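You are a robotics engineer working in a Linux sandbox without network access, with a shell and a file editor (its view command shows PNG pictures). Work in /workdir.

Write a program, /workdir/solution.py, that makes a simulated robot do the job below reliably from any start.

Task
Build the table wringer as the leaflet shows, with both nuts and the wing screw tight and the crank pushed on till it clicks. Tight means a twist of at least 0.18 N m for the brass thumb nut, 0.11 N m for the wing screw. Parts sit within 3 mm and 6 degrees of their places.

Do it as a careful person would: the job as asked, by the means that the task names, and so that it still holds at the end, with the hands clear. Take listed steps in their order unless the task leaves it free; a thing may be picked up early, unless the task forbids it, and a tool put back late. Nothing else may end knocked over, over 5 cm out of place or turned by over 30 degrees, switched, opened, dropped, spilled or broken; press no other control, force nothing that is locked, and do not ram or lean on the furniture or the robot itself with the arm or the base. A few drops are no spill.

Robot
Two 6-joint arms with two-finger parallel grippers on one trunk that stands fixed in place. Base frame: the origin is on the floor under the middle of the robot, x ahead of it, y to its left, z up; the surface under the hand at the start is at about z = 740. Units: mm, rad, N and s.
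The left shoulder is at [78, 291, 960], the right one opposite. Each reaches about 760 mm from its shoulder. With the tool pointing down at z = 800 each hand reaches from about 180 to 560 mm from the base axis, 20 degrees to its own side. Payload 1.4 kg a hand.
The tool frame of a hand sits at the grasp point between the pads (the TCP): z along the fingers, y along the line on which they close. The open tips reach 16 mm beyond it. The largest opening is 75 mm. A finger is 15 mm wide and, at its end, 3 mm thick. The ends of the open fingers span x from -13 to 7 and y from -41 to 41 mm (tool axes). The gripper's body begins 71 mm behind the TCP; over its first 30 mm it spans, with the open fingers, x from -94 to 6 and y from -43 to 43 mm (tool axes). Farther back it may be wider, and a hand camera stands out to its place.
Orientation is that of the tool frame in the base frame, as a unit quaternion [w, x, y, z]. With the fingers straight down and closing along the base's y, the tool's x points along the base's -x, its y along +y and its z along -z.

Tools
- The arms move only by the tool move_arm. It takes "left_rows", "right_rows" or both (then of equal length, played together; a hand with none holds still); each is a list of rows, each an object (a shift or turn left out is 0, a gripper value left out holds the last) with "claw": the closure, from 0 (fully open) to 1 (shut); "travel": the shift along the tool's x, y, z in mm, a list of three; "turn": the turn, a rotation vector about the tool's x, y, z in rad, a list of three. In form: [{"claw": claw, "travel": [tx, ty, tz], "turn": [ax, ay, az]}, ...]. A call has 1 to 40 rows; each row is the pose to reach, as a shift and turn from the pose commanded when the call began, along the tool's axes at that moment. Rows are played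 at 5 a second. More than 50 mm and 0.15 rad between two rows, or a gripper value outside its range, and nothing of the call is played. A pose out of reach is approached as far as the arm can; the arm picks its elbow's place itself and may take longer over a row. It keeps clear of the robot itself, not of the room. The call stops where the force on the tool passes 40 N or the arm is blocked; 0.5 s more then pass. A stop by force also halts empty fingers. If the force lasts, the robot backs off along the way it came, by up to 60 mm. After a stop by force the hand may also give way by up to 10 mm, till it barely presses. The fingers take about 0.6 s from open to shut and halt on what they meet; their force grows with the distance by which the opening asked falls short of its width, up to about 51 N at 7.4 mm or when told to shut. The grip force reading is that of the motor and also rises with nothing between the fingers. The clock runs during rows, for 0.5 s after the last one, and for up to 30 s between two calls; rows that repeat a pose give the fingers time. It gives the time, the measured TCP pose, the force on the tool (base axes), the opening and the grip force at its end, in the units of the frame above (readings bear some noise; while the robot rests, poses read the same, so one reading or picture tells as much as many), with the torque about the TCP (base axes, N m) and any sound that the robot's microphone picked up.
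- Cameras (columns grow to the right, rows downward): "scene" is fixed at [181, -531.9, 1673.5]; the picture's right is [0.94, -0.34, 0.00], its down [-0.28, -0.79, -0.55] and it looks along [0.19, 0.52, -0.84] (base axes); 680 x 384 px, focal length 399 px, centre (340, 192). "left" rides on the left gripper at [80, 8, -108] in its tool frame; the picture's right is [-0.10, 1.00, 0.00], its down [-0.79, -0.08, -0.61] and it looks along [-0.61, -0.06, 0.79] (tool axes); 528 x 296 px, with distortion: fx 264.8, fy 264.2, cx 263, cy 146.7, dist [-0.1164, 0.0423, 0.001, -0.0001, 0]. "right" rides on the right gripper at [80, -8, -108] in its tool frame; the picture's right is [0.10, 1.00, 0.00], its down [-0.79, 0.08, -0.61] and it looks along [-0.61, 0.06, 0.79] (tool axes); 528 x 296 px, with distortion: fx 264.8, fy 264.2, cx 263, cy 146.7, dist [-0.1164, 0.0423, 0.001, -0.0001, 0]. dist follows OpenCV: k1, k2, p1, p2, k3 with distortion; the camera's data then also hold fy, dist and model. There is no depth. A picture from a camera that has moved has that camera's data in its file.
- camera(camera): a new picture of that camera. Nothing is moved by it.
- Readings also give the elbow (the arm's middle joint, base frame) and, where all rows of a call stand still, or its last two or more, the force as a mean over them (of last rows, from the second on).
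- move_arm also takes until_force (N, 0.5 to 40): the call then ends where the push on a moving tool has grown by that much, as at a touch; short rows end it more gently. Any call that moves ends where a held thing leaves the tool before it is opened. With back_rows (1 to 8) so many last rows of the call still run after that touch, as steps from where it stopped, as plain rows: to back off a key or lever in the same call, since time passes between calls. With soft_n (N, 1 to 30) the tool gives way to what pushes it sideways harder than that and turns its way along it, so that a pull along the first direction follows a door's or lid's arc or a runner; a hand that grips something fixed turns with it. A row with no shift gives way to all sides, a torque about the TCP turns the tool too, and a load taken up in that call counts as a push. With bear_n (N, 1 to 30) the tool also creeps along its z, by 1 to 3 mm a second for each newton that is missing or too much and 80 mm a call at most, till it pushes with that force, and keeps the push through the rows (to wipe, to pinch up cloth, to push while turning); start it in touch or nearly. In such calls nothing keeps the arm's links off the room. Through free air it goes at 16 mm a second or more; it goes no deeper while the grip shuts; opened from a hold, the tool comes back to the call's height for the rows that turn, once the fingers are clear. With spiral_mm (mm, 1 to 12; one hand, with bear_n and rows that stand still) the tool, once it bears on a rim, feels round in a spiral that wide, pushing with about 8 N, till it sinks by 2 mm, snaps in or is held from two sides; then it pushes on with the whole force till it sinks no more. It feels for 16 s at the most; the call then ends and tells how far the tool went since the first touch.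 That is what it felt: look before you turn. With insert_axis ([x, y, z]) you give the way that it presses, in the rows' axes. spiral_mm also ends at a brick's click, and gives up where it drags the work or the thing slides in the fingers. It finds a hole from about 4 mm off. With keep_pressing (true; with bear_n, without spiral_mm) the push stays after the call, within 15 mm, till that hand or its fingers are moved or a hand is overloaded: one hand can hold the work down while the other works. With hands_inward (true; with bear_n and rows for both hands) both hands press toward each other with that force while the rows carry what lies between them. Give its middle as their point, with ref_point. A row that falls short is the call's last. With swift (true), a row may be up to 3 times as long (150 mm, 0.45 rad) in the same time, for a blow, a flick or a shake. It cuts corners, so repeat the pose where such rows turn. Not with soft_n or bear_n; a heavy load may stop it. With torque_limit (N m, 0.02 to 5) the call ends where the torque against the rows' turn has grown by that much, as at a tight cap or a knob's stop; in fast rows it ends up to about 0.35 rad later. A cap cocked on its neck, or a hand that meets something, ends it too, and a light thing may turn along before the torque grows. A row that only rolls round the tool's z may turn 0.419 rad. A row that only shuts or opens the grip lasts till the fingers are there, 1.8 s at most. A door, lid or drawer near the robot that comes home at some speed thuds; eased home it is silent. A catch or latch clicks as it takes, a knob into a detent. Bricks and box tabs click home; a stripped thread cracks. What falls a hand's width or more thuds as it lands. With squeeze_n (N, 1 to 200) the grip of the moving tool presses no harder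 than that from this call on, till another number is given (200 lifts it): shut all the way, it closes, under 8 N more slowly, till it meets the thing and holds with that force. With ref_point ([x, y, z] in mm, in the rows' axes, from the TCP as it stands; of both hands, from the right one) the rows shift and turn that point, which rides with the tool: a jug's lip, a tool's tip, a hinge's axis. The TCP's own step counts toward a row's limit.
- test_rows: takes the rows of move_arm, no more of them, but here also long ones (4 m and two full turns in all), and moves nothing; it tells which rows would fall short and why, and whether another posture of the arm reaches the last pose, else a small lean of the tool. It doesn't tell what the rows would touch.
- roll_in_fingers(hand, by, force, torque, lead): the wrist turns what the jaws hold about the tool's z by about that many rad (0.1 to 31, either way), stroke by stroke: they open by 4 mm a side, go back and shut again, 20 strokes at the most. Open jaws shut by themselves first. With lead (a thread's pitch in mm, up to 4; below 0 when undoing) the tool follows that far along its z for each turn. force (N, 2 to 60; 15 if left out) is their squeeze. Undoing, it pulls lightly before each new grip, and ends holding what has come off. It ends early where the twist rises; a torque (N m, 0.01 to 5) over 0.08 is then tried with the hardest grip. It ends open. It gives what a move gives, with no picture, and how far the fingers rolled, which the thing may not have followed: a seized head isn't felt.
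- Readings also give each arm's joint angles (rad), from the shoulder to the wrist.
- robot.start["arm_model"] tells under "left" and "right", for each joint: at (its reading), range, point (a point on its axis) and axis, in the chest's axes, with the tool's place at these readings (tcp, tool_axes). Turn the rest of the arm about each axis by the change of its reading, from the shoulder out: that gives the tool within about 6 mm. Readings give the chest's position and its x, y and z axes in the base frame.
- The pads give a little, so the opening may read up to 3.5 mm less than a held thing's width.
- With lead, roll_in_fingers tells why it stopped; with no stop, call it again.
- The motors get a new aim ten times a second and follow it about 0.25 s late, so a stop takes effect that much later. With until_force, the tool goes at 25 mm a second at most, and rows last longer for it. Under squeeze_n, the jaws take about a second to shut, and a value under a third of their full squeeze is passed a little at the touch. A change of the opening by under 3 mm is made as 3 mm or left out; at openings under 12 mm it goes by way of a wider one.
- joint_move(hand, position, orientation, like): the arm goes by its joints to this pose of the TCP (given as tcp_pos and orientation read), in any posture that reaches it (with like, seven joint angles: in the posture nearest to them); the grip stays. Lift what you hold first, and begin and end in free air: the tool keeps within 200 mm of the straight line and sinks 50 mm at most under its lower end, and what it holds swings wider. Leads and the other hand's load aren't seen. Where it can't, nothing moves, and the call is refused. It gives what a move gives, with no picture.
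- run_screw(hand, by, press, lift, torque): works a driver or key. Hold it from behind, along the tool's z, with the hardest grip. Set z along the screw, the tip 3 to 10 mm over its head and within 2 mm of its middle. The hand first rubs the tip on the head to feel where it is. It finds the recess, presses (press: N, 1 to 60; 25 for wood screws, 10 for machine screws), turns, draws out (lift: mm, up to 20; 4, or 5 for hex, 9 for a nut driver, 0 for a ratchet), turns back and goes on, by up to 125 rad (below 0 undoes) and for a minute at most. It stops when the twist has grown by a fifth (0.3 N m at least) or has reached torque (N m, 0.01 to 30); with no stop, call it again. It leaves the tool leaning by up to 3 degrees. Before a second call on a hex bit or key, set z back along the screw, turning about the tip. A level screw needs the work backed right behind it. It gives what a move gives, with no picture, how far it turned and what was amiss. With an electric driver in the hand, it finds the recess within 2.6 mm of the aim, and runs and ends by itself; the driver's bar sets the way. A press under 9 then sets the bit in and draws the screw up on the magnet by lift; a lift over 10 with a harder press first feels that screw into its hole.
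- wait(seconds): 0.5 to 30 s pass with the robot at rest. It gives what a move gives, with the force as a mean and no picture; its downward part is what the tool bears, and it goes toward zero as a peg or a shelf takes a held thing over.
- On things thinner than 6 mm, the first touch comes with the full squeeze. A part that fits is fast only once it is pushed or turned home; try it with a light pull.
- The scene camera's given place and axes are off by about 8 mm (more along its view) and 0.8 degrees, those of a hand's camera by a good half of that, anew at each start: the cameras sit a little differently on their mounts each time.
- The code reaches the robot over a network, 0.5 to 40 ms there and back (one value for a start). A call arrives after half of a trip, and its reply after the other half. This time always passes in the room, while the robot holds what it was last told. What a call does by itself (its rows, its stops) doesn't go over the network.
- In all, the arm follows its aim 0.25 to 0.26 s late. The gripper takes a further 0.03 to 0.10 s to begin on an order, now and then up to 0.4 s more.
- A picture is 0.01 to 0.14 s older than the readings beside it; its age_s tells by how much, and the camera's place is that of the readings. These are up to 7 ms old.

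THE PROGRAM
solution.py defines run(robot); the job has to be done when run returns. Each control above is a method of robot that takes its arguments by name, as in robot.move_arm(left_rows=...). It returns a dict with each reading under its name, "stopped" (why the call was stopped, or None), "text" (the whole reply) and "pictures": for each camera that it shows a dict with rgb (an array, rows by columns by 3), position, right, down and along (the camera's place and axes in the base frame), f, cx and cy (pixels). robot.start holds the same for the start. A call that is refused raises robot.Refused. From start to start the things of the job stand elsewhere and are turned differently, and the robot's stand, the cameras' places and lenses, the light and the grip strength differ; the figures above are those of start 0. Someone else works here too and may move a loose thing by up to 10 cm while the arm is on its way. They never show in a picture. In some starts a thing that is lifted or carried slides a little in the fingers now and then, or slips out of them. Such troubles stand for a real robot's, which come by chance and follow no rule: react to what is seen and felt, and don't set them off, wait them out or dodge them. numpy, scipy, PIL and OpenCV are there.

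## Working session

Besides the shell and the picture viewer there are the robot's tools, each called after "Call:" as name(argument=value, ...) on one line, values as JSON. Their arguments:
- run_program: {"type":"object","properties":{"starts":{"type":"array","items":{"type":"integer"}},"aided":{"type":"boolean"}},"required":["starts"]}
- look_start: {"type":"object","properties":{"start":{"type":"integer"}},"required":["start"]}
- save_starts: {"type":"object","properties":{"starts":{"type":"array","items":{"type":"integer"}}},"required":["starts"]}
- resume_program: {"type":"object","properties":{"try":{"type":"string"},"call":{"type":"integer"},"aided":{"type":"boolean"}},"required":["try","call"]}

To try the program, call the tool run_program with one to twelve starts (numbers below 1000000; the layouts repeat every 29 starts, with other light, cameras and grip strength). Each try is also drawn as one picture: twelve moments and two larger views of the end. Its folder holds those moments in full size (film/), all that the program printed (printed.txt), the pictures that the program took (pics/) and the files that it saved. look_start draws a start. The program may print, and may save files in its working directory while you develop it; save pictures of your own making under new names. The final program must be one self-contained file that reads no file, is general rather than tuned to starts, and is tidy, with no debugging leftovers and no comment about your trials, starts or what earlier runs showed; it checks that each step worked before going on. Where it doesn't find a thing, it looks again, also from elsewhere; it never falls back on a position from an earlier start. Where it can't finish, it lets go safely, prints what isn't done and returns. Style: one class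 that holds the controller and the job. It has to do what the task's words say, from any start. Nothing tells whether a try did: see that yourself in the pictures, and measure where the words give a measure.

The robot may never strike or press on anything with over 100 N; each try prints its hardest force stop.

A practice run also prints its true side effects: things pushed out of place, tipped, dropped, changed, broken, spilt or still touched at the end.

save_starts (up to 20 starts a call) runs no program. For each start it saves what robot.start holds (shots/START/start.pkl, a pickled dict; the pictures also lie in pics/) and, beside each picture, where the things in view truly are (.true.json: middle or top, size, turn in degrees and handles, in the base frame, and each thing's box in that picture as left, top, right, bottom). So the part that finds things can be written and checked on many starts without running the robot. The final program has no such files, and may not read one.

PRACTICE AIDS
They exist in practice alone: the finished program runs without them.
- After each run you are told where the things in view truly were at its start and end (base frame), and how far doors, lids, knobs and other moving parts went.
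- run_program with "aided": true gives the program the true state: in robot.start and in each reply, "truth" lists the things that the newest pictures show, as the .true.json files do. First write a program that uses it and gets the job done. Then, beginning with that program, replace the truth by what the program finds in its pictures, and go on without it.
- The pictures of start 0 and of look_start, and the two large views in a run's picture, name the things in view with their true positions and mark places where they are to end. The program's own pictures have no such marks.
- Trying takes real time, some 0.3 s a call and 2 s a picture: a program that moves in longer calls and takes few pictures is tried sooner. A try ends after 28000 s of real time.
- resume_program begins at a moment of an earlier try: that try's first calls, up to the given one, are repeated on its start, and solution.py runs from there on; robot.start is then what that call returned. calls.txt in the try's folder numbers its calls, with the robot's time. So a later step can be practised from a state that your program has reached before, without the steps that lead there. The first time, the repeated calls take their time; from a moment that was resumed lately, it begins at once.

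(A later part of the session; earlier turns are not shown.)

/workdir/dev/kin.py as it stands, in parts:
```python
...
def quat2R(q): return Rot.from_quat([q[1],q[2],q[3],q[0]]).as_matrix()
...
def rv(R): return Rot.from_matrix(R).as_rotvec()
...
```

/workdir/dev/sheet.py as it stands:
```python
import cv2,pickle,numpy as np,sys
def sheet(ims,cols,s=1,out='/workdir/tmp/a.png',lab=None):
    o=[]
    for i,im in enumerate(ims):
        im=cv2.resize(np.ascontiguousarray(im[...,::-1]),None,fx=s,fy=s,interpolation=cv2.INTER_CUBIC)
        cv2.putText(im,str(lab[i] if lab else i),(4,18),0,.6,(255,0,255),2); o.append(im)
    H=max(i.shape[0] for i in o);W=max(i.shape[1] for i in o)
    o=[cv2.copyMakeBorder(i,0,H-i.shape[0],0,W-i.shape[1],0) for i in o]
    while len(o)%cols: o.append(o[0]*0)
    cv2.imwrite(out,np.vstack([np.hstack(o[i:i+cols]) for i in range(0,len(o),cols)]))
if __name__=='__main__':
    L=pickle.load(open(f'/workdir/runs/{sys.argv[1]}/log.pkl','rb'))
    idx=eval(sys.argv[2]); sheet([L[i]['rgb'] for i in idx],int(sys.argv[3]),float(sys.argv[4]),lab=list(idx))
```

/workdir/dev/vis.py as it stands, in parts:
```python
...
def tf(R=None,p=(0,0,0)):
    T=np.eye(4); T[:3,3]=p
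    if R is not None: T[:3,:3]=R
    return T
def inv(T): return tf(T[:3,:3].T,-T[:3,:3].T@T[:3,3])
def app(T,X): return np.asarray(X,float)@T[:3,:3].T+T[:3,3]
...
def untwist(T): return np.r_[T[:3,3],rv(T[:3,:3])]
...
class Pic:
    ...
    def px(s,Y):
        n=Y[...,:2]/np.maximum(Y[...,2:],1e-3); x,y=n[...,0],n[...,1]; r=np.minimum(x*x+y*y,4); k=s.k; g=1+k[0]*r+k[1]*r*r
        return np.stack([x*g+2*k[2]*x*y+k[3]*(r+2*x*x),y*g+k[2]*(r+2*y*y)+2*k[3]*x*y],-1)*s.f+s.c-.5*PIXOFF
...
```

Call:
run_program(starts=[29,31,32,33,37,38,40,41,42,46,49,57], aided=true)

```text
start 29: the program ran to its end; ended at 21 s after 31 calls; force stops 0; side effects: none; picture: runs/015_start29/film.png
truly, at the start (base frame, mm): wringer frame middle [526.0, 91.0, 849.0], turned 67.0 degrees; drip pan middle [339.0, 459.0, 750.0], turned -113.0 degrees; bronze bearing middle [317.0, 242.0, 751.0], turned -118.0 degrees; pressure block middle [446.0, -363.0, 753.0], turned 83.0 degrees; bronze bearing middle [497.0, 273.0, 751.0], turned -80.0 degrees; pressure block middle [262.0, -145.0, 753.0], turned -23.0 degrees; wooden roller middle [493.0, 433.0, 770.0], turned -11.0 degrees; top roller middle [575.0, 427.0, 770.0], turned 169.0 degrees; leaf spring middle [354.0, 53.0, 750.0], turned -90.0 degrees; top beam middle [294.0, 88.0, 750.0], turned -93.0 degrees; steel collar middle [292.0, -355.0, 746.0], turned 101.0 degrees; feed board middle [471.0, -166.0, 746.0], turned -87.0 degrees; cloth guide middle [267.0, -210.0, 751.0], turned 142.0 degrees; steel collar middle [532.0, -188.0, 746.0], turned -20.0 degrees; feed board middle [597.0, -189.0, 746.0], turned -85.0 degrees; cloth guide middle [489.0, -281.0, 751.0], turned 111.0 degrees
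truly, at the end (base frame, mm): wringer frame middle [526.0, 91.0, 849.0], turned 67.0 degrees; drip pan middle [339.0, 459.0, 750.0], turned -113.0 degrees; bronze bearing middle [317.0, 242.0, 751.0], turned -118.0 degrees; pressure block middle [446.0, -363.0, 753.0], turned 83.0 degrees; bronze bearing middle [497.0, 273.0, 751.0], turned -80.0 degrees; pressure block middle [262.0, -145.0, 753.0], turned -23.0 degrees; wooden roller middle [493.0, 433.0, 770.0], turned -11.0 degrees; top roller middle [575.0, 427.0, 770.0], turned 169.0 degrees; leaf spring middle [354.0, 53.0, 750.0], turned -90.0 degrees; top beam middle [294.0, 88.0, 750.0], turned -93.0 degrees; steel collar middle [292.0, -355.0, 746.0], turned 101.0 degrees; feed board middle [471.0, -166.0, 746.0], turned -87.0 degrees; cloth guide middle [267.0, -210.0, 751.0], turned 142.0 degrees; steel collar middle [532.0, -188.0, 746.0], turned -20.0 degrees; feed board middle [597.0, -189.0, 746.0], turned -85.0 degrees; cloth guide middle [489.0, -281.0, 751.0], turned 111.0 degrees

start 31: the program ran to its end; ended at 21 s after 31 calls; force stops 0; side effects: none; picture: runs/015_start31/film.png
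truly, at the start (base frame, mm): wringer frame middle [517.0, 168.0, 849.0], turned 163.0 degrees; drip pan middle [381.0, 448.0, 750.0], turned -104.0 degrees; bronze bearing middle [274.0, 319.0, 751.0], turned 2.0 degrees; pressure block middle [266.0, -87.0, 753.0], turned -128.0 degrees; bronze bearing middle [354.0, 313.0, 751.0], turned -161.0 degrees; pressure block middle [348.0, -381.0, 753.0], turned -91.0 degrees; wooden roller middle [562.0, 425.0, 770.0], turned 6.0 degrees; top roller middle [643.0, 443.0, 770.0], turned -174.0 degrees; leaf spring middle [353.0, 53.0, 750.0], turned -89.0 degrees; top beam middle [255.0, 127.0, 750.0], turned -87.0 degrees; steel collar middle [451.0, -386.0, 746.0], turned -74.0 degrees; feed board middle [619.0, -300.0, 746.0], turned 177.0 degrees; cloth guide middle [598.0, -235.0, 751.0], turned 24.0 degrees; steel collar middle [418.0, -39.0, 746.0], turned 70.0 degrees; feed board middle [570.0, -115.0, 746.0], turned -25.0 degrees; cloth guide middle [591.0, 31.0, 751.0], turned -145.0 degrees
truly, at the end (base frame, mm): wringer frame middle [517.0, 168.0, 849.0], turned 163.0 degrees; drip pan middle [381.0, 448.0, 750.0], turned -104.0 degrees; bronze bearing middle [274.0, 319.0, 751.0], turned 2.0 degrees; pressure block middle [266.0, -87.0, 753.0], turned -128.0 degrees; bronze bearing middle [354.0, 313.0, 751.0], turned -161.0 degrees; pressure block middle [348.0, -381.0, 753.0], turned -91.0 degrees; wooden roller middle [562.0, 425.0, 770.0], turned 6.0 degrees; top roller middle [643.0, 443.0, 770.0], turned -174.0 degrees; leaf spring middle [353.0, 53.0, 750.0], turned -89.0 degrees; top beam middle [255.0, 127.0, 750.0], turned -87.0 degrees; steel collar middle [451.0, -386.0, 746.0],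 turned -74.0 degrees; feed board middle [619.0, -300.0, 746.0], turned 177.0 degrees; cloth guide middle [598.0, -235.0, 751.0], turned 24.0 degrees; steel collar middle [418.0, -39.0, 746.0], turned 70.0 degrees; feed board middle [570.0, -115.0, 746.0], turned -25.0 degrees; cloth guide middle [591.0, 31.0, 751.0], turned -145.0 degrees

start 32: the program ran to its end; ended at 21 s after 31 calls; force stops 0; side effects: none; picture: runs/015_start32/film.png
truly, at the start (base frame, mm): wringer frame middle [526.0, 74.0, 849.0], turned 171.0 degrees; drip pan middle [378.0, 450.0, 750.0], turned -60.0 degrees; bronze bearing middle [336.0, 251.0, 751.0], turned 95.0 degrees; pressure block middle [395.0, -150.0, 753.0], turned 42.0 degrees; bronze bearing middle [391.0, -84.0, 751.0], turned -77.0 degrees; pressure block middle [283.0, -118.0, 753.0], turned 163.0 degrees; wooden roller middle [537.0, 392.0, 770.0], turned 5.0 degrees; top roller middle [618.0, 409.0, 770.0], turned -175.0 degrees; leaf spring middle [336.0, 19.0, 750.0], turned -93.0 degrees; top beam middle [266.0, 30.0, 750.0], turned -91.0 degrees; steel collar middle [291.0, -316.0, 746.0], turned -30.0 degrees; feed board middle [457.0, -192.0, 746.0], turned -90.0 degrees; cloth guide middle [536.0, -93.0, 751.0], turned -128.0 degrees; steel collar middle [460.0, -337.0, 746.0], turned -28.0 degrees; feed board middle [551.0, -235.0, 746.0], turned -84.0 degrees; cloth guide middle [714.0, -320.0, 751.0], turned 170.0 degrees
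truly, at the end (base frame, mm): wringer frame middle [526.0, 74.0, 849.0], turned 171.0 degrees; drip pan middle [378.0, 450.0, 750.0], turned -60.0 degrees; bronze bearing middle [336.0, 251.0, 751.0], turned 95.0 degrees; pressure block middle [395.0, -150.0, 753.0], turned 42.0 degrees; bronze bearing middle [391.0, -84.0, 751.0], turned -77.0 degrees; pressure block middle [283.0, -118.0, 753.0], turned 163.0 degrees; wooden roller middle [537.0, 392.0, 770.0], turned 5.0 degrees; top roller middle [618.0, 409.0, 770.0], turned -175.0 degrees; leaf spring middle [336.0, 19.0, 750.0], turned -93.0 degrees; top beam middle [266.0, 30.0, 750.0], turned -91.0 degrees; steel collar middle [291.0, -316.0, 746.0], turned -30.0 degrees; feed board middle [457.0, -192.0, 746.0], turned -90.0 degrees; cloth guide middle [536.0, -93.0, 751.0], turned -128.0 degrees; steel collar middle [460.0, -337.0, 746.0], turned -28.0 degrees; feed board middle [551.0, -235.0, 746.0], turned -84.0 degrees; cloth guide middle [714.0, -320.0, 751.0], turned 170.0 degrees

start 33: the program ran to its end; ended at 22 s after 31 calls; force stops 0; side effects: none; picture: runs/015_start33/film.png
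truly, at the start (base frame, mm): wringer frame middle [571.0, 16.0, 849.0], turned -105.0 degrees; drip pan middle [383.0, 407.0, 750.0], turned -25.0 degrees; bronze bearing middle [353.0, 157.0, 751.0], turned 6.0 degrees; pressure block middle [551.0, -412.0, 753.0], turned 122.0 degrees; bronze bearing middle [736.0, 242.0, 751.0], turned 37.0 degrees; pressure block middle [296.0, -408.0, 753.0], turned -96.0 degrees; wooden roller middle [532.0, 307.0, 770.0], turned 1.0 degrees; top roller middle [614.0, 318.0, 770.0], turned -179.0 degrees; leaf spring middle [404.0, -37.0, 750.0], turned 92.0 degrees; top beam middle [313.0, -51.0, 750.0], turned -93.0 degrees; steel collar middle [371.0, -417.0, 746.0], turned 154.0 degrees; feed board middle [492.0, -252.0, 746.0], turned -84.0 degrees; cloth guide middle [414.0, -256.0, 751.0], turned 61.0 degrees; steel collar middle [558.0, -308.0, 746.0], turned -22.0 degrees; feed board middle [697.0, -497.0, 746.0], turned -167.0 degrees; cloth guide middle [403.0, -186.0, 751.0], turned 80.0 degrees
truly, at the end (base frame, mm): wringer frame middle [571.0, 16.0, 849.0], turned -105.0 degrees; drip pan middle [383.0, 407.0, 750.0], turned -25.0 degrees; bronze bearing middle [353.0, 157.0, 751.0], turned 6.0 degrees; pressure block middle [551.0, -412.0, 753.0], turned 122.0 degrees; bronze bearing middle [736.0, 242.0, 751.0], turned 37.0 degrees; pressure block middle [296.0, -408.0, 753.0], turned -96.0 degrees; wooden roller middle [532.0, 307.0, 770.0], turned 1.0 degrees; top roller middle [614.0, 318.0, 770.0], turned -179.0 degrees; leaf spring middle [404.0, -37.0, 750.0], turned 92.0 degrees; top beam middle [313.0, -51.0, 750.0], turned -93.0 degrees; steel collar middle [371.0, -417.0, 746.0], turned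 154.0 degrees; feed board middle [492.0, -252.0, 746.0], turned -84.0 degrees; cloth guide middle [414.0, -256.0, 751.0], turned 61.0 degrees; steel collar middle [558.0, -308.0, 746.0], turned -22.0 degrees; feed board middle [697.0, -497.0, 746.0], turned -167.0 degrees; cloth guide middle [403.0, -186.0, 751.0], turned 80.0 degrees

start 37: the program ran to its end; ended at 21 s after 31 calls; force stops 0; side effects: none; picture: runs/015_start37/film.png
truly, at the start (base frame, mm): wringer frame middle [570.0, 263.0, 849.0], turned 98.0 degrees; drip pan middle [329.0, 612.0, 750.0], turned 84.0 degrees; bronze bearing middle [277.0, 335.0, 751.0], turned -21.0 degrees; pressure block middle [441.0, 133.0, 753.0], turned -21.0 degrees; bronze bearing middle [258.0, 278.0, 751.0], turned -148.0 degrees; pressure block middle [401.0, 288.0, 753.0], turned 154.0 degrees; wooden roller middle [481.0, 576.0, 770.0], turned -17.0 degrees; top roller middle [563.0, 562.0, 770.0], turned 163.0 degrees; leaf spring middle [349.0, 204.0, 750.0], turned -92.0 degrees; top beam middle [296.0, 105.0, 750.0], turned -91.0 degrees; steel collar middle [483.0, -173.0, 746.0], turned 168.0 degrees; feed board middle [486.0, 9.0, 746.0], turned -102.0 degrees; cloth guide middle [393.0, -192.0, 751.0], turned 175.0 degrees; steel collar middle [326.0, -49.0, 746.0], turned -108.0 degrees; feed board middle [583.0, -24.0, 746.0], turned 101.0 degrees; cloth guide middle [346.0, -189.0, 751.0], turned -128.0 degrees
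truly, at the end (base frame, mm): wringer frame middle [570.0, 263.0, 849.0], turned 98.0 degrees; drip pan middle [329.0, 612.0, 750.0], turned 84.0 degrees; bronze bearing middle [277.0, 335.0, 751.0], turned -21.0 degrees; pressure block middle [441.0, 133.0, 753.0], turned -21.0 degrees; bronze bearing middle [258.0, 278.0, 751.0], turned -148.0 degrees; pressure block middle [401.0, 288.0, 753.0], turned 154.0 degrees; wooden roller middle [481.0, 576.0, 770.0], turned -17.0 degrees; top roller middle [563.0, 562.0, 770.0], turned 163.0 degrees; leaf spring middle [349.0, 204.0, 750.0], turned -92.0 degrees; top beam middle [296.0, 105.0, 750.0], turned -91.0 degrees; steel collar middle [483.0, -173.0, 746.0], turned 168.0 degrees; feed board middle [486.0, 9.0, 746.0], turned -102.0 degrees; cloth guide middle [393.0, -192.0, 751.0], turned 175.0 degrees; steel collar middle [326.0, -49.0, 746.0], turned -108.0 degrees; feed board middle [583.0, -24.0, 746.0], turned 101.0 degrees; cloth guide middle [346.0, -189.0, 751.0], turned -128.0 degrees

start 38: the program ran to its end; ended at 20 s after 31 calls; force stops 0; side effects: none; picture: runs/015_start38/film.png
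truly, at the start (base frame, mm): wringer frame middle [516.0, 275.0, 849.0], turned 175.0 degrees; drip pan middle [342.0, 596.0, 750.0], turned -89.0 degrees; bronze bearing middle [286.0, 463.0, 751.0], turned -97.0 degrees; pressure block middle [353.0, 63.0, 753.0], turned -45.0 degrees; bronze bearing middle [640.0, 442.0, 751.0], turned -82.0 degrees; pressure block middle [558.0, 145.0, 753.0], turned -118.0 degrees; wooden roller middle [480.0, 604.0, 770.0], turned 3.0 degrees; top roller middle [562.0, 617.0, 770.0], turned -177.0 degrees; leaf spring middle [346.0, 314.0, 750.0], turned -88.0 degrees; top beam middle [250.0, 312.0, 750.0], turned -92.0 degrees; steel collar middle [295.0, 155.0, 746.0], turned 139.0 degrees; feed board middle [460.0, 6.0, 746.0], turned -95.0 degrees; cloth guide middle [558.0, -153.0, 751.0], turned 161.0 degrees; steel collar middle [639.0, 46.0, 746.0], turned 59.0 degrees; feed board middle [277.0, 38.0, 746.0], turned -90.0 degrees; cloth guide middle [490.0, -139.0, 751.0], turned 153.0 degrees
truly, at the end (base frame, mm): wringer frame middle [516.0, 275.0, 849.0], turned 175.0 degrees; drip pan middle [342.0, 596.0, 750.0], turned -89.0 degrees; bronze bearing middle [286.0, 463.0, 751.0], turned -97.0 degrees; pressure block middle [353.0, 63.0, 753.0], turned -45.0 degrees; bronze bearing middle [640.0, 442.0, 751.0], turned -82.0 degrees; pressure block middle [558.0, 145.0, 753.0], turned -118.0 degrees; wooden roller middle [480.0, 604.0, 770.0], turned 3.0 degrees; top roller middle [562.0, 617.0, 770.0], turned -177.0 degrees; leaf spring middle [346.0, 314.0, 750.0], turned -88.0 degrees; top beam middle [250.0, 312.0, 750.0], turned -92.0 degrees; steel collar middle [295.0, 155.0, 746.0], turned 139.0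 degrees; feed board middle [460.0, 6.0, 746.0], turned -95.0 degrees; cloth guide middle [558.0, -153.0, 751.0], turned 161.0 degrees; steel collar middle [639.0, 46.0, 746.0], turned 59.0 degrees; feed board middle [277.0, 38.0, 746.0], turned -90.0 degrees; cloth guide middle [490.0, -139.0, 751.0], turned 153.0 degrees

start 40: the program ran to its end; ended at 21 s after 31 calls; force stops 0; side effects: none; picture: runs/015_start40/film.png
truly, at the start (base frame, mm): wringer frame middle [574.0, 25.0, 849.0], turned 84.0 degrees; drip pan middle [376.0, 358.0, 750.0], turned -86.0 degrees; bronze bearing middle [457.0, 90.0, 751.0], turned -34.0 degrees; pressure block middle [455.0, -94.0, 753.0], turned -88.0 degrees; bronze bearing middle [349.0, 209.0, 751.0], turned 53.0 degrees; pressure block middle [347.0, -486.0, 753.0], turned 83.0 degrees; wooden roller middle [526.0, 330.0, 770.0], turned 27.0 degrees; top roller middle [594.0, 376.0, 770.0], turned -153.0 degrees; leaf spring middle [370.0, 16.0, 750.0], turned -89.0 degrees; top beam middle [294.0, -62.0, 750.0], turned -95.0 degrees; steel collar middle [248.0, -226.0, 746.0], turned -166.0 degrees; feed board middle [470.0, -265.0, 746.0], turned -88.0 degrees; cloth guide middle [369.0, -156.0, 751.0], turned -173.0 degrees; steel collar middle [424.0, -147.0, 746.0], turned -66.0 degrees; feed board middle [718.0, -423.0, 746.0], turned -83.0 degrees; cloth guide middle [631.0, -159.0, 751.0], turned 38.0 degrees
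truly, at the end (base frame, mm): wringer frame middle [574.0, 25.0, 849.0], turned 84.0 degrees; drip pan middle [376.0, 358.0, 750.0], turned -86.0 degrees; bronze bearing middle [457.0, 90.0, 751.0], turned -34.0 degrees; pressure block middle [455.0, -94.0, 753.0], turned -88.0 degrees; bronze bearing middle [349.0, 209.0, 751.0], turned 53.0 degrees; pressure block middle [347.0, -486.0, 753.0], turned 83.0 degrees; wooden roller middle [526.0, 330.0, 770.0], turned 27.0 degrees; top roller middle [594.0, 376.0, 770.0], turned -153.0 degrees; leaf spring middle [370.0, 16.0, 750.0], turned -89.0 degrees; top beam middle [294.0, -62.0, 750.0], turned -95.0 degrees; steel collar middle [248.0, -226.0, 746.0], turned -166.0 degrees; feed board middle [470.0, -265.0, 746.0], turned -88.0 degrees; cloth guide middle [369.0, -156.0, 751.0], turned -173.0 degrees; steel collar middle [424.0, -147.0, 746.0], turned -66.0 degrees; feed board middle [718.0, -423.0, 746.0], turned -83.0 degrees; cloth guide middle [631.0, -159.0, 751.0], turned 38.0 degrees

start 41: the program ran to its end; ended at 21 s after 31 calls; force stops 0; side effects: none; picture: runs/015_start41/film.png
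truly, at the start (base frame, mm): wringer frame middle [573.0, -86.0, 849.0], turned -97.0 degrees; drip pan middle [402.0, 400.0, 750.0], turned 106.0 degrees; bronze bearing middle [436.0, 250.0, 751.0], turned 74.0 degrees; pressure block middle [384.0, -258.0, 753.0], turned 84.0 degrees; bronze bearing middle [369.0, 243.0, 751.0], turned -60.0 degrees; pressure block middle [406.0, -175.0, 753.0], turned -41.0 degrees; wooden roller middle [561.0, 220.0, 770.0], turned -18.0 degrees; top roller middle [642.0, 204.0, 770.0], turned 162.0 degrees; leaf spring middle [464.0, -76.0, 750.0], turned -88.0 degrees; top beam middle [391.0, -14.0, 750.0], turned -89.0 degrees; steel collar middle [450.0, 87.0, 746.0], turned 13.0 degrees; feed board middle [570.0, -315.0, 746.0], turned -88.0 degrees; cloth guide middle [677.0, -257.0, 751.0], turned -67.0 degrees; steel collar middle [715.0, -137.0, 746.0], turned -166.0 degrees; feed board middle [713.0, -418.0, 746.0], turned 25.0 degrees; cloth guide middle [632.0, -585.0, 751.0], turned 154.0 degrees
truly, at the end (base frame, mm): wringer frame middle [573.0, -86.0, 849.0], turned -97.0 degrees; drip pan middle [402.0, 400.0, 750.0], turned 106.0 degrees; bronze bearing middle [436.0, 250.0, 751.0], turned 74.0 degrees; pressure block middle [384.0, -258.0, 753.0], turned 84.0 degrees; bronze bearing middle [369.0, 243.0, 751.0], turned -60.0 degrees; pressure block middle [406.0, -175.0, 753.0], turned -41.0 degrees; wooden roller middle [561.0, 220.0, 770.0], turned -18.0 degrees; top roller middle [642.0, 204.0, 770.0], turned 162.0 degrees; leaf spring middle [464.0, -76.0, 750.0], turned -88.0 degrees; top beam middle [391.0, -14.0, 750.0], turned -89.0 degrees; steel collar middle [450.0, 87.0, 746.0], turned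 13.0 degrees; feed board middle [570.0, -315.0, 746.0], turned -88.0 degrees; cloth guide middle [677.0, -257.0, 751.0], turned -67.0 degrees; steel collar middle [715.0, -137.0, 746.0], turned -166.0 degrees; feed board middle [713.0, -418.0, 746.0], turned 25.0 degrees; cloth guide middle [632.0, -585.0, 751.0], turned 154.0 degrees

start 42: the program ran to its end; ended at 20 s after 31 calls; force stops 0; side effects: none; picture: runs/015_start42/film.png
truly, at the start (base frame, mm): wringer frame middle [617.0, 158.0, 849.0], turned 76.0 degrees; drip pan middle [403.0, 494.0, 750.0], turned -88.0 degrees; bronze bearing middle [453.0, 338.0, 751.0], turned -101.0 degrees; pressure block middle [456.0, 189.0, 753.0], turned -55.0 degrees; bronze bearing middle [300.0, 413.0, 751.0], turned 57.0 degrees; pressure block middle [292.0, -58.0, 753.0], turned -121.0 degrees; wooden roller middle [535.0, 457.0, 770.0], turned -5.0 degrees; top roller middle [618.0, 460.0, 770.0], turned 175.0 degrees; leaf spring middle [381.0, 97.0, 750.0], turned -91.0 degrees; top beam middle [316.0, 146.0, 750.0], turned -86.0 degrees; steel collar middle [299.0, -141.0, 746.0], turned -134.0 degrees; feed board middle [394.0, -348.0, 746.0], turned -178.0 degrees; cloth guide middle [465.0, -52.0, 751.0], turned -2.0 degrees; steel collar middle [683.0, -69.0, 746.0], turned -104.0 degrees; feed board middle [612.0, -147.0, 746.0], turned -99.0 degrees; cloth guide middle [435.0, 95.0, 751.0], turned -16.0 degrees
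truly, at the end (base frame, mm): wringer frame middle [617.0, 158.0, 849.0], turned 76.0 degrees; drip pan middle [403.0, 494.0, 750.0], turned -88.0 degrees; bronze bearing middle [453.0, 338.0, 751.0], turned -101.0 degrees; pressure block middle [456.0, 189.0, 753.0], turned -55.0 degrees; bronze bearing middle [300.0, 413.0, 751.0], turned 57.0 degrees; pressure block middle [292.0, -58.0, 753.0], turned -121.0 degrees; wooden roller middle [535.0, 457.0, 770.0], turned -5.0 degrees; top roller middle [618.0, 460.0, 770.0], turned 175.0 degrees; leaf spring middle [381.0, 97.0, 750.0], turned -91.0 degrees; top beam middle [316.0, 146.0, 750.0], turned -86.0 degrees; steel collar middle [299.0, -141.0, 746.0], turned -134.0 degrees; feed board middle [394.0, -348.0, 746.0], turned -178.0 degrees; cloth guide middle [465.0, -52.0, 751.0], turned -2.0 degrees; steel collar middle [683.0, -69.0, 746.0], turned -104.0 degrees; feed board middle [612.0, -147.0, 746.0], turned -99.0 degrees; cloth guide middle [435.0, 95.0, 751.0], turned -16.0 degrees

start 46: the program ran to its end; ended at 20 s after 31 calls; force stops 0; side effects: none; picture: runs/015_start46/film.png
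truly, at the start (base frame, mm): wringer frame middle [568.0, 230.0, 849.0], turned 156.0 degrees; drip pan middle [412.0, 593.0, 750.0], turned -88.0 degrees; bronze bearing middle [419.0, 377.0, 751.0], turned -87.0 degrees; pressure block middle [491.0, -337.0, 753.0], turned -22.0 degrees; bronze bearing middle [304.0, 513.0, 751.0], turned -77.0 degrees; pressure block middle [347.0, 74.0, 753.0], turned -48.0 degrees; wooden roller middle [561.0, 535.0, 770.0], turned 1.0 degrees; top roller middle [643.0, 546.0, 770.0], turned -179.0 degrees; leaf spring middle [397.0, 187.0, 750.0], turned -91.0 degrees; top beam middle [324.0, 278.0, 750.0], turned -79.0 degrees; steel collar middle [451.0, -59.0, 746.0], turned 118.0 degrees; feed board middle [535.0, 16.0, 746.0], turned -73.0 degrees; cloth guide middle [377.0, -263.0, 751.0], turned 33.0 degrees; steel collar middle [441.0, -311.0, 746.0], turned 64.0 degrees; feed board middle [699.0, -103.0, 746.0], turned -176.0 degrees; cloth guide middle [613.0, -283.0, 751.0], turned -3.0 degrees
truly, at the end (base frame, mm): wringer frame middle [568.0, 230.0, 849.0], turned 156.0 degrees; drip pan middle [412.0, 593.0, 750.0], turned -88.0 degrees; bronze bearing middle [419.0, 377.0, 751.0], turned -87.0 degrees; pressure block middle [491.0, -337.0, 753.0], turned -22.0 degrees; bronze bearing middle [304.0, 513.0, 751.0], turned -77.0 degrees; pressure block middle [347.0, 74.0, 753.0], turned -48.0 degrees; wooden roller middle [561.0, 535.0, 770.0], turned 1.0 degrees; top roller middle [643.0, 546.0, 770.0], turned -179.0 degrees; leaf spring middle [397.0, 187.0, 750.0], turned -91.0 degrees; top beam middle [324.0, 278.0, 750.0], turned -79.0 degrees; steel collar middle [451.0, -59.0, 746.0], turned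 118.0 degrees; feed board middle [535.0, 16.0, 746.0], turned -73.0 degrees; cloth guide middle [377.0, -263.0, 751.0], turned 33.0 degrees; steel collar middle [441.0, -311.0, 746.0], turned 64.0 degrees; feed board middle [699.0, -103.0, 746.0], turned -176.0 degrees; cloth guide middle [613.0, -283.0, 751.0], turned -3.0 degrees

start 49: the program ran to its end; ended at 21 s after 31 calls; force stops 0; side effects: none; picture: runs/015_start49/film.png
truly, at the start (base frame, mm): wringer frame middle [542.0, -82.0, 849.0], turned 85.0 degrees; drip pan middle [338.0, 365.0, 750.0], turned -31.0 degrees; bronze bearing middle [415.0, 153.0, 751.0], turned 62.0 degrees; pressure block middle [237.0, -210.0, 753.0], turned -172.0 degrees; bronze bearing middle [585.0, 102.0, 751.0], turned 31.0 degrees; pressure block middle [402.0, -286.0, 753.0], turned -115.0 degrees; wooden roller middle [491.0, 284.0, 770.0], turned 0.0 degrees; top roller middle [573.0, 293.0, 770.0], turned 179.0 degrees; leaf spring middle [425.0, 1.0, 750.0], turned -96.0 degrees; top beam middle [320.0, -6.0, 750.0], turned -102.0 degrees; steel collar middle [548.0, -362.0, 746.0], turned 93.0 degrees; feed board middle [480.0, -308.0, 746.0], turned -83.0 degrees; cloth guide middle [475.0, -420.0, 751.0], turned -130.0 degrees; steel collar middle [374.0, -159.0, 746.0], turned -151.0 degrees; feed board middle [687.0, -358.0, 746.0], turned 31.0 degrees; cloth guide middle [401.0, -521.0, 751.0], turned 26.0 degrees
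truly, at the end (base frame, mm): wringer frame middle [542.0, -82.0, 849.0], turned 85.0 degrees; drip pan middle [338.0, 365.0, 750.0], turned -31.0 degrees; bronze bearing middle [415.0, 153.0, 751.0], turned 62.0 degrees; pressure block middle [237.0, -210.0, 753.0], turned -172.0 degrees; bronze bearing middle [585.0, 102.0, 751.0], turned 31.0 degrees; pressure block middle [402.0, -286.0, 753.0], turned -115.0 degrees; wooden roller middle [491.0, 284.0, 770.0], turned 0.0 degrees; top roller middle [573.0, 293.0, 770.0], turned 179.0 degrees; leaf spring middle [425.0, 1.0, 750.0], turned -96.0 degrees; top beam middle [320.0, -6.0, 750.0], turned -102.0 degrees; steel collar middle [548.0, -362.0, 746.0], turned 93.0 degrees; feed board middle [480.0, -308.0, 746.0], turned -83.0 degrees; cloth guide middle [475.0, -420.0, 751.0], turned -130.0 degrees; steel collar middle [374.0, -159.0, 746.0], turned -151.0 degrees; feed board middle [687.0, -358.0, 746.0], turned 31.0 degrees; brass thumb nut middle [305.0, -268.0, 748.0], turned -167.0 degrees

start 57: the program ran to its end; ended at 21 s after 31 calls; force stops 0; side effects: none; picture: runs/015_start57/film.png
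truly, at the start (base frame, mm): wringer frame middle [532.0, 84.0, 849.0], turned -95.0 degrees; drip pan middle [394.0, 501.0, 750.0], turned 87.0 degrees; bronze bearing middle [459.0, 268.0, 751.0], turned 62.0 degrees; pressure block middle [319.0, -136.0, 753.0], turned -83.0 degrees; bronze bearing middle [699.0, 76.0, 751.0], turned -44.0 degrees; pressure block middle [793.0, -259.0, 753.0], turned 73.0 degrees; wooden roller middle [535.0, 385.0, 770.0], turned -7.0 degrees; top roller middle [618.0, 385.0, 770.0], turned 173.0 degrees; leaf spring middle [382.0, 78.0, 750.0], turned 72.0 degrees; top beam middle [298.0, 79.0, 750.0], turned 89.0 degrees; steel collar middle [373.0, -72.0, 746.0], turned -146.0 degrees; feed board middle [390.0, -202.0, 746.0], turned 91.0 degrees; cloth guide middle [465.0, -493.0, 751.0], turned -36.0 degrees; steel collar middle [327.0, -200.0, 746.0], turned 118.0 degrees; feed board middle [569.0, -150.0, 746.0], turned -124.0 degrees; cloth guide middle [490.0, -449.0, 751.0], turned -142.0 degrees
truly, at the end (base frame, mm): wringer frame middle [532.0, 84.0, 849.0], turned -95.0 degrees; drip pan middle [394.0, 501.0, 750.0], turned 87.0 degrees; bronze bearing middle [459.0, 268.0, 751.0], turned 62.0 degrees; pressure block middle [319.0, -136.0, 753.0], turned -83.0 degrees; bronze bearing middle [699.0, 76.0, 751.0], turned -44.0 degrees; pressure block middle [793.0, -259.0, 753.0], turned 73.0 degrees; wooden roller middle [535.0, 385.0, 770.0], turned -7.0 degrees; top roller middle [618.0, 385.0, 770.0], turned 173.0 degrees; leaf spring middle [382.0, 78.0, 750.0], turned 72.0 degrees; top beam middle [298.0, 79.0, 750.0], turned 89.0 degrees; steel collar middle [373.0, -72.0, 746.0], turned -146.0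 degrees; feed board middle [390.0, -202.0, 746.0], turned 91.0 degrees; cloth guide middle [465.0, -493.0, 751.0], turned -36.0 degrees; steel collar middle [327.0, -200.0, 746.0], turned 118.0 degrees; feed board middle [569.0, -150.0, 746.0], turned -124.0 degrees; cloth guide middle [490.0, -449.0, 751.0], turned -142.0 degrees
```

```bash
cd /workdir
python3 dev/sheet.py 015_start57 "[0,1,3,5]+list(range(7,19))" 4 .85
```

```text
(no output)
```

View /workdir/tmp/a.png

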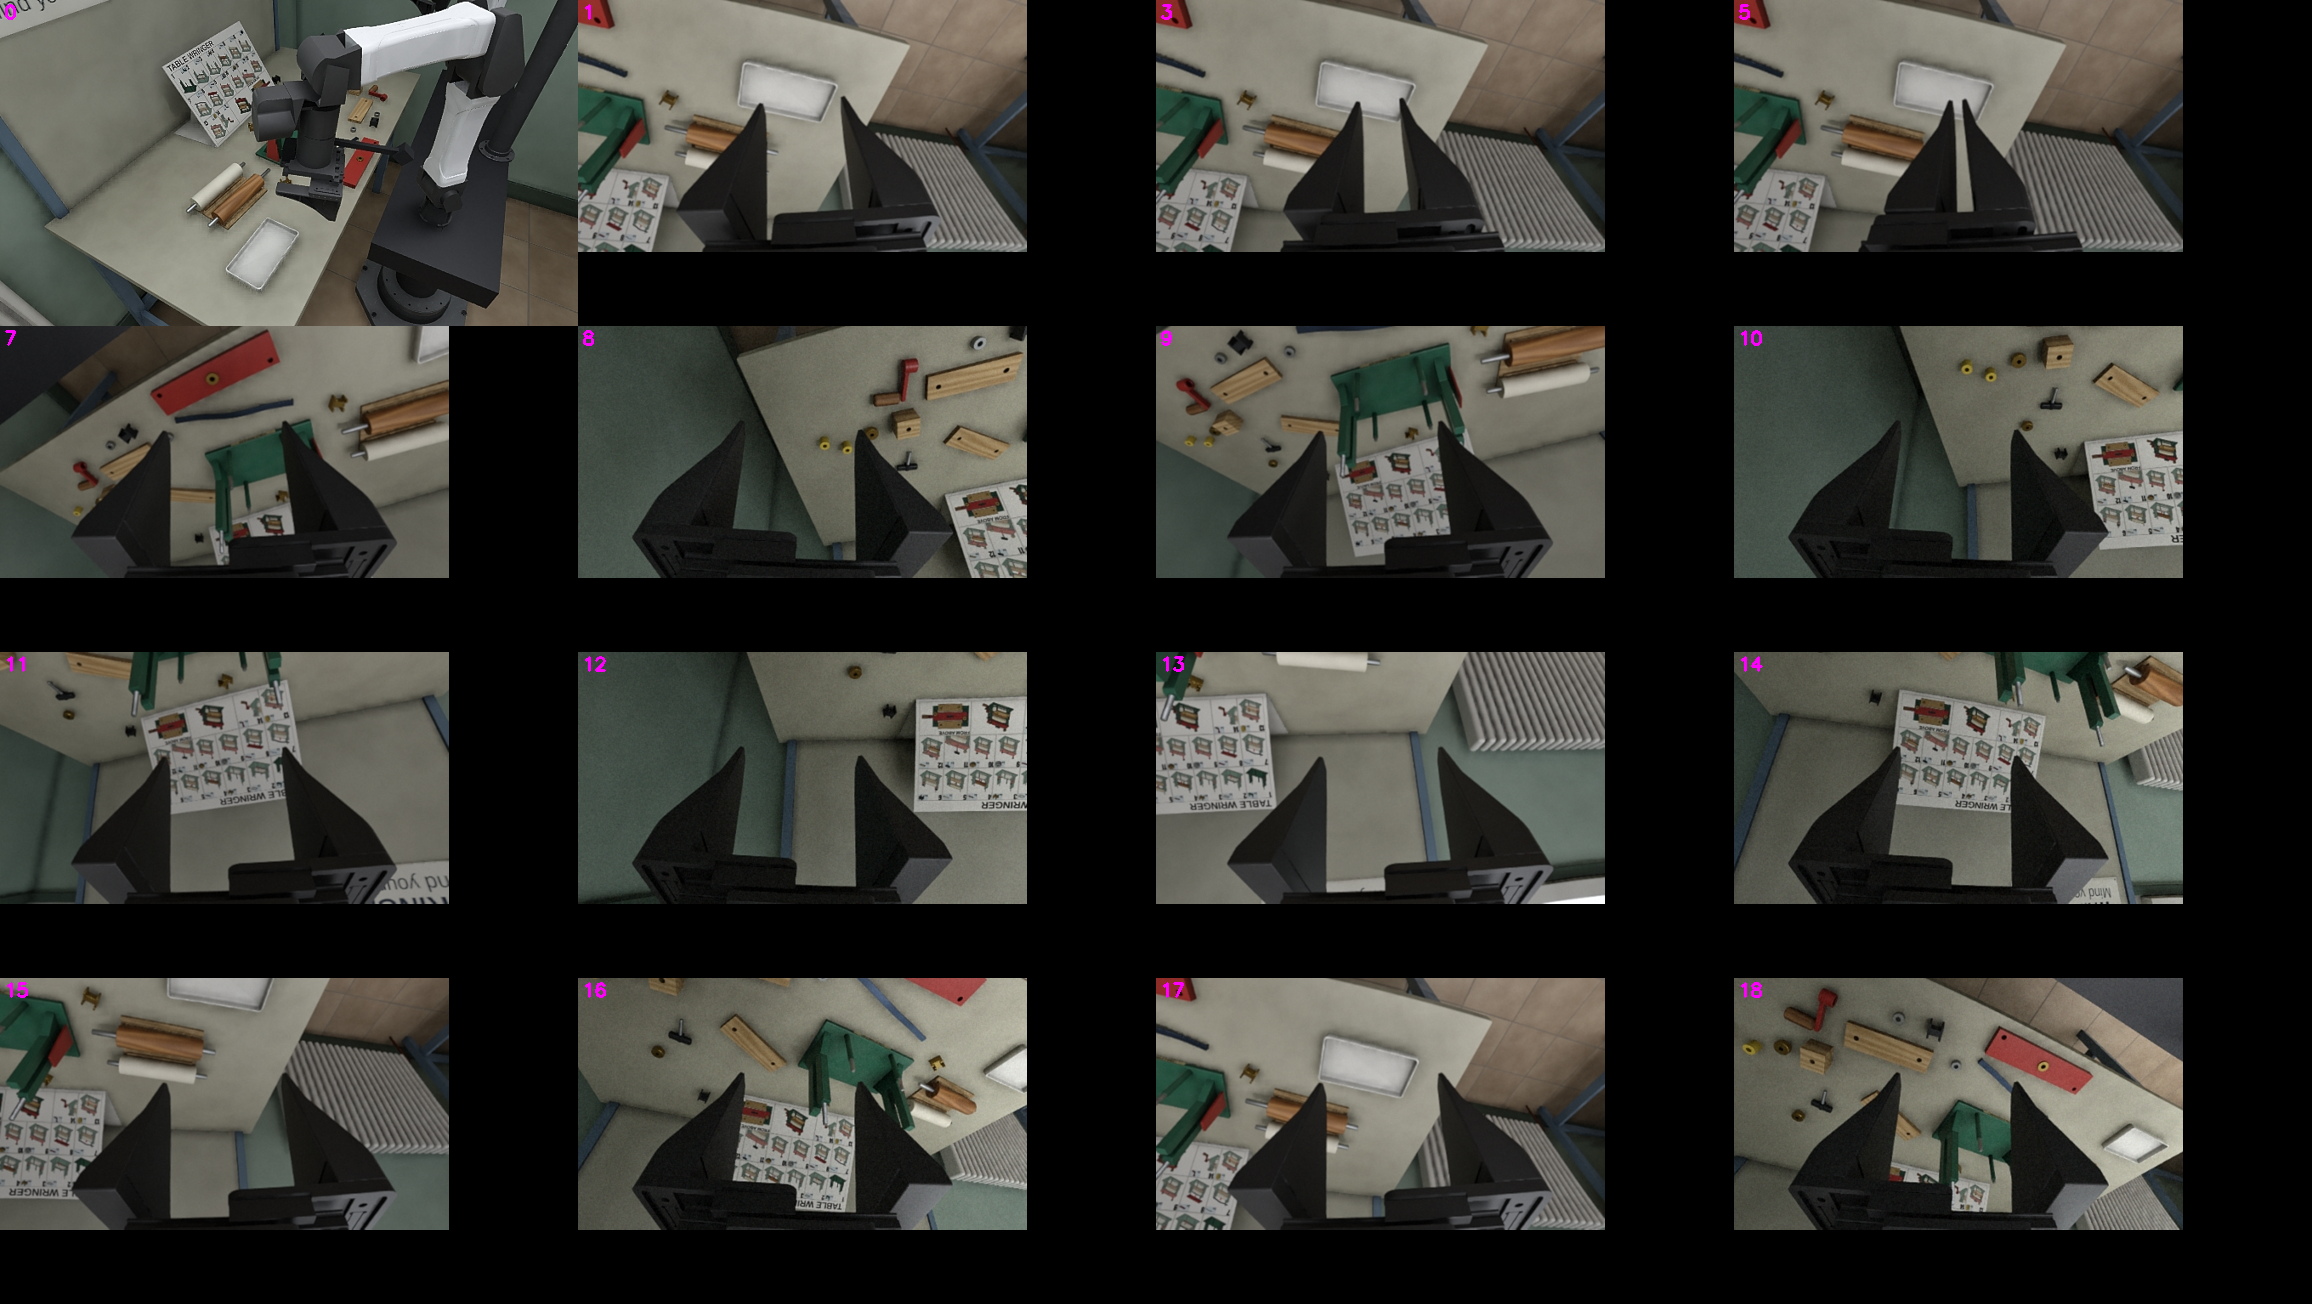

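```bash
cd /workdir && cat > dev/wire.py <<'E'
from vis import *
from sheet import sheet
import glob
from scipy.optimize import least_squares
def mount(p):
    r=p['read'];h=p['cam']; return inv(tf(quat2R(r[h+'_orientation']),r[h+'_tcp_pos']))@Pic(p).T
S={}
for d in sorted(glob.glob('/workdir/runs/015_start*')):
    L=pickle.load(open(d+'/log.pkl','rb'))
    for h in SIDE: S[d[-2:],h]=[p for p in L if p['cam']==h]
M0={}
for h in SIDE:
    m=np.array([mount(p) for k,v in S.items() if k[1]==h for p in v]); u,_,v=np.linalg.svd(m[:,:3,:3].mean(0)); M0[h]=tf(u@v,m[:,:3,3].mean(0))
    print(h,M0[h][:3,3],np.round(rv(M0[h][:3,:3]),4).tolist(),'per-start spread',np.array([np.mean([untwist(inv(M0[h])@mount(p)) for p in v],0) for k,v in S.items() if k[1]==h]).std(0)*[1,1,1,57,57,57])
pic=Pic(S['29','left'][0]); pts=[((513,102),(1090,52)),((427,214),(1175,157)),((126,497),(1457,374)),((531,100),(1072,57)),((549,155),(1067,105)),((551,300),(1085,270)),((547,560),(1116,520))]
def tri(a,b):
    f=lambda v:np.r_[[pic.px(app(inv(M0['left']),[v[0],s*(37.5+v[1]),v[2]]))-((np.array(u)+.5)/4-.5+[60,90]) for s,u in((-1,a),(1,b))]].ravel()
    r=least_squares(f,[0,0,0]); return r.x,r.fun
if __name__=='__main__':
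    for a,b in pts: print(*tri(a,b))
E
cd dev && python3 wire.py
```

```text
left [  79.76    7.89 -108.17] [-0.4969, -0.5472, 1.602] per-start spread [0.23 0.2  0.18 0.05 0.05 0.07]
right [  79.84   -7.8  -106.95] [-0.5339, -0.4835, 1.4159] per-start spread [0.18 0.11 0.77 0.04 0.05 0.07]
[18.9  -3.37  0.16] [-0.   -0.02  0.    0.02]
[ 20.    -0.09 -23.46] [ 0.03  0.4  -0.03 -0.38]
[ 31.36   4.41 -66.19] [-0.21 -4.8   0.38  4.39]
[18.3  -5.33  0.82] [ 0.04  0.46 -0.03 -0.45]
[10.5  -5.37  1.67] [-0.08 -0.86  0.06  0.84]
[ -1.72  -5.66 -13.52] [ 0.09  1.24 -0.09 -1.2 ]
[-15.9   -6.48 -39.6 ] [-0.03 -0.75  0.06  0.72]
```

```bash
cd /workdir && cat >> dev/wire.py <<'E'
def tri2(a,b,dy):
    f=lambda v:np.r_[[pic.px(app(inv(M0['left']),[v[0],s*(37.5+dy),v[1]]))-((np.array(u)+.5)/4-.5+[60,90]) for s,u in((-1,a),(1,b))]].ravel()
    r=least_squares(f,[0,0]); return np.array([r.x[0],dy,r.x[1]])
V=np.array([tri2(a,b,dy) for (a,b),dy in zip(pts,(2.,5.5,16,0,0,0,0))]); print(V)
V+=np.array([6,0,16])-V[0]*[1,0,1]
SEG=[(0,1,8,1),(1,2,16,1),(3,4,4,-1),(4,5,8,-1),(5,6,10,-1),(0,3,1,0)]
def samples(V,w):
    X,D,G=[],[],[]
    for s in(1,-1):
        W=V*[1,s,1]+[0,s*w/2,0]
        for a,b,n,g in SEG:
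            t=(np.arange(n)+.5)/n; X.append(W[a]+(W[b]-W[a])*t[:,None]); D.append(np.tile(W[b]-W[a],(n,1))); G+=[g*s if g else -s]*n
    return np.concatenate(X),np.concatenate(D),np.array(G)
def proj(pic,C,V,w):
    X,D,G=samples(V,w); u=pic.px(app(inv(C),X)); t=pic.px(app(inv(C),X+D*.01))-u; n=np.c_[t[:,1],-t[:,0]]; return u,n/np.linalg.norm(n,axis=1)[:,None]*G[:,None]
def edge(pic,u,n,reach):
    s=np.arange(-reach-1.5,reach+1.51,.25); P=pic.at(u[:,None]+n[:,None]*s[:,None],pic.gray); G=P[:,6:]-P[:,:-6]; s=s[3:-3]
    j=np.clip(G.argmax(1),1,len(s)-2); i=np.arange(len(j)); l,m,r=G[i,j-1],G[i,j],G[i,j+1]
    W=np.maximum(G-.5*m[:,None],0)*(abs(s-s[j][:,None])<1.6)
    return (W*s).sum(1)/np.maximum(W.sum(1),1e-6),np.clip((m-10)/20,0,1)
if __name__=='__main__':
    O=[]
    for k,v in S.items():
        P=[Pic(p) for p in v[:6]]
        for p in P: p.gray=p.img.mean(2); p.w=p.raw['read'][k[1]+'_width']
        g=np.stack(np.meshgrid(*[np.arange(-10,10.1,1)]*3),-1).reshape(-1,3); sc=0
        for p in P[:4]:
            X=samples(V,p.w)[0]; u,n=proj(p,M0[k[1]],V,p.w); U=p.px(app(inv(M0[k[1]]),X[None]-g[:,None]))
            sc=sc+np.clip(p.at(U+2*n,p.gray)-p.at(U-2*n,p.gray),-40,40).sum(1)
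        O.append(dict(k=k,P=P,x=np.r_[g[sc.argmax()],0,0,0.]))
    def cam(o,x): C=M0[o['k'][1]]; return tf(ex(x[3:]/57.3)@C[:3,:3],C[:3,3]+x[:3])
    for it,reach in enumerate((4,4,3,3,2,2,2,2,2,2)):
        nV=V.size; A=np.zeros((nV+6*len(O),)*2); b=np.zeros(len(A)); A[:nV,:nV]=np.eye(nV)*.02; rs=[]
        for i,o in enumerate(O):
            ix=np.r_[:nV,nV+6*i:nV+6*i+6]; pr=np.array([.08]*3+[12]*3); A[ix[nV:],ix[nV:]]+=pr; b[ix[nV:]]-=pr*o['x']
            for p in o['P']:
                u,n=proj(p,cam(o,o['x']),V,p.w); e,w=edge(p,u,n,reach); w=w/(1+(e/(reach/4))**2)*2; rs+=list(e[w>.5])
                J=np.array([((proj(p,cam(o,o['x']+d[nV:]),V+d[:nV].reshape(-1,3),p.w)[0]-u)*n).sum(1)/.01 for d in np.eye(nV+6)*.01]).T
                A[np.ix_(ix,ix)]+=J.T@(J*w[:,None]); b[ix]+=J.T@(w*e)
        d=np.linalg.solve(A,b); V=V+d[:nV].reshape(-1,3)
        for i,o in enumerate(O): o['x']=o['x']+d[nV+6*i:nV+6*i+6]
        print(it,np.std(rs),len(rs))
    print(V); X=np.array([o['x'] for o in O]); print(X.mean(0),X.std(0)); print(X[:12]); pickle.dump((V,M0,{o['k']:o['x'] for o in O}),open('/workdir/tmp/wire.pkl','wb'))
    ims=[]
    for o in O[:2]:
        for p in o['P'][:4:3]:
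            im=cv2.resize((255*(p.rgb/255.)**.6).astype('u1'),None,fx=3,fy=3,interpolation=cv2.INTER_CUBIC)
            for u in proj(p,cam(o,o['x']),V,p.w)[0]: cv2.circle(im,tuple((((u+.5)*3-.5)*16).astype(int)),20,(255,0,255),-1,cv2.LINE_AA,4)
            ims.append(im[270:750,250:1350])
    sheet(ims,2,.9)
E
cd dev && time python3 wire.py | tail -45
```

```text
right [  79.84   -7.8  -106.95] [-0.5339, -0.4835, 1.4159] per-start spread [0.18 0.11 0.77 0.04 0.05 0.07]
[18.9  -3.37  0.16] [-0.   -0.02  0.    0.02]
[ 20.    -0.09 -23.46] [ 0.03  0.4  -0.03 -0.38]
[ 31.36   4.41 -66.19] [-0.21 -4.8   0.38  4.39]
[18.3  -5.33  0.82] [ 0.04  0.46 -0.03 -0.45]
[10.5  -5.37  1.67] [-0.08 -0.86  0.06  0.84]
[ -1.72  -5.66 -13.52] [ 0.09  1.24 -0.09 -1.2 ]
[-15.9   -6.48 -39.6 ] [-0.03 -0.75  0.06  0.72]
[[  9.61   2.    16.68]
 [ 11.25   5.5  -11.06]
 [ 17.94  16.   -54.54]
 [  8.49   0.    18.2 ]
 [ -0.65   0.    19.35]
 [-15.67   0.     2.69]
 [-35.14   0.   -25.79]]
0 0.8659118450378955 8938
1 0.4295560138868732 11742
2 0.27169934451030175 12107
3 0.2122862745792532 12263
4 0.16694480206514664 12083
5 0.16364033674610134 12084
6 0.1698785291927388 12063
7 0.16787205518232975 12070
8 0.17215923293751623 12053
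9 0.1794045985681933 11987
[[  6.05   2.7   14.98]
 [  6.06   7.54 -12.17]
 [  6.28  26.09 -57.39]
 [  5.81   0.14  14.97]
 [ -4.88   0.07  14.86]
 [-17.49   0.09   0.98]
 [-40.93   1.68 -24.99]]
[-0.01  0.88  0.01  0.06  0.   -0.01] [3.81 2.8  4.3  0.26 0.29 0.29]
[[-5.14  3.93  0.84  0.01  0.69 -0.42]
 [ 7.33 -1.36 -9.23  0.2  -0.38  0.42]
 [-1.24  0.39  4.67 -0.03  0.33  0.4 ]
 [ 4.07 -0.74  2.56  0.07  0.03  0.  ]
 [-6.37  0.11  3.19  0.4  -0.46 -0.31]
 [-1.99  3.35  3.93  0.24 -0.21 -0.14]
 [ 4.69 -5.1  -4.58  0.29 -0.25 -0.49]
 [-0.65 -1.7  -1.69  0.2  -0.07 -0.08]
 [ 1.92 -1.43 -6.9  -0.12  0.2  -0.2 ]
 [-1.25  2.29 -3.13 -0.3   0.18  0.01]
 [-1.65  2.08  5.33 -0.19  0.53 -0.55]
 [-3.38  6.28  4.63  0.23 -0.48 -0.39]]
real	0m16.381s
user	0m16.178s
sys	0m0.690s
```

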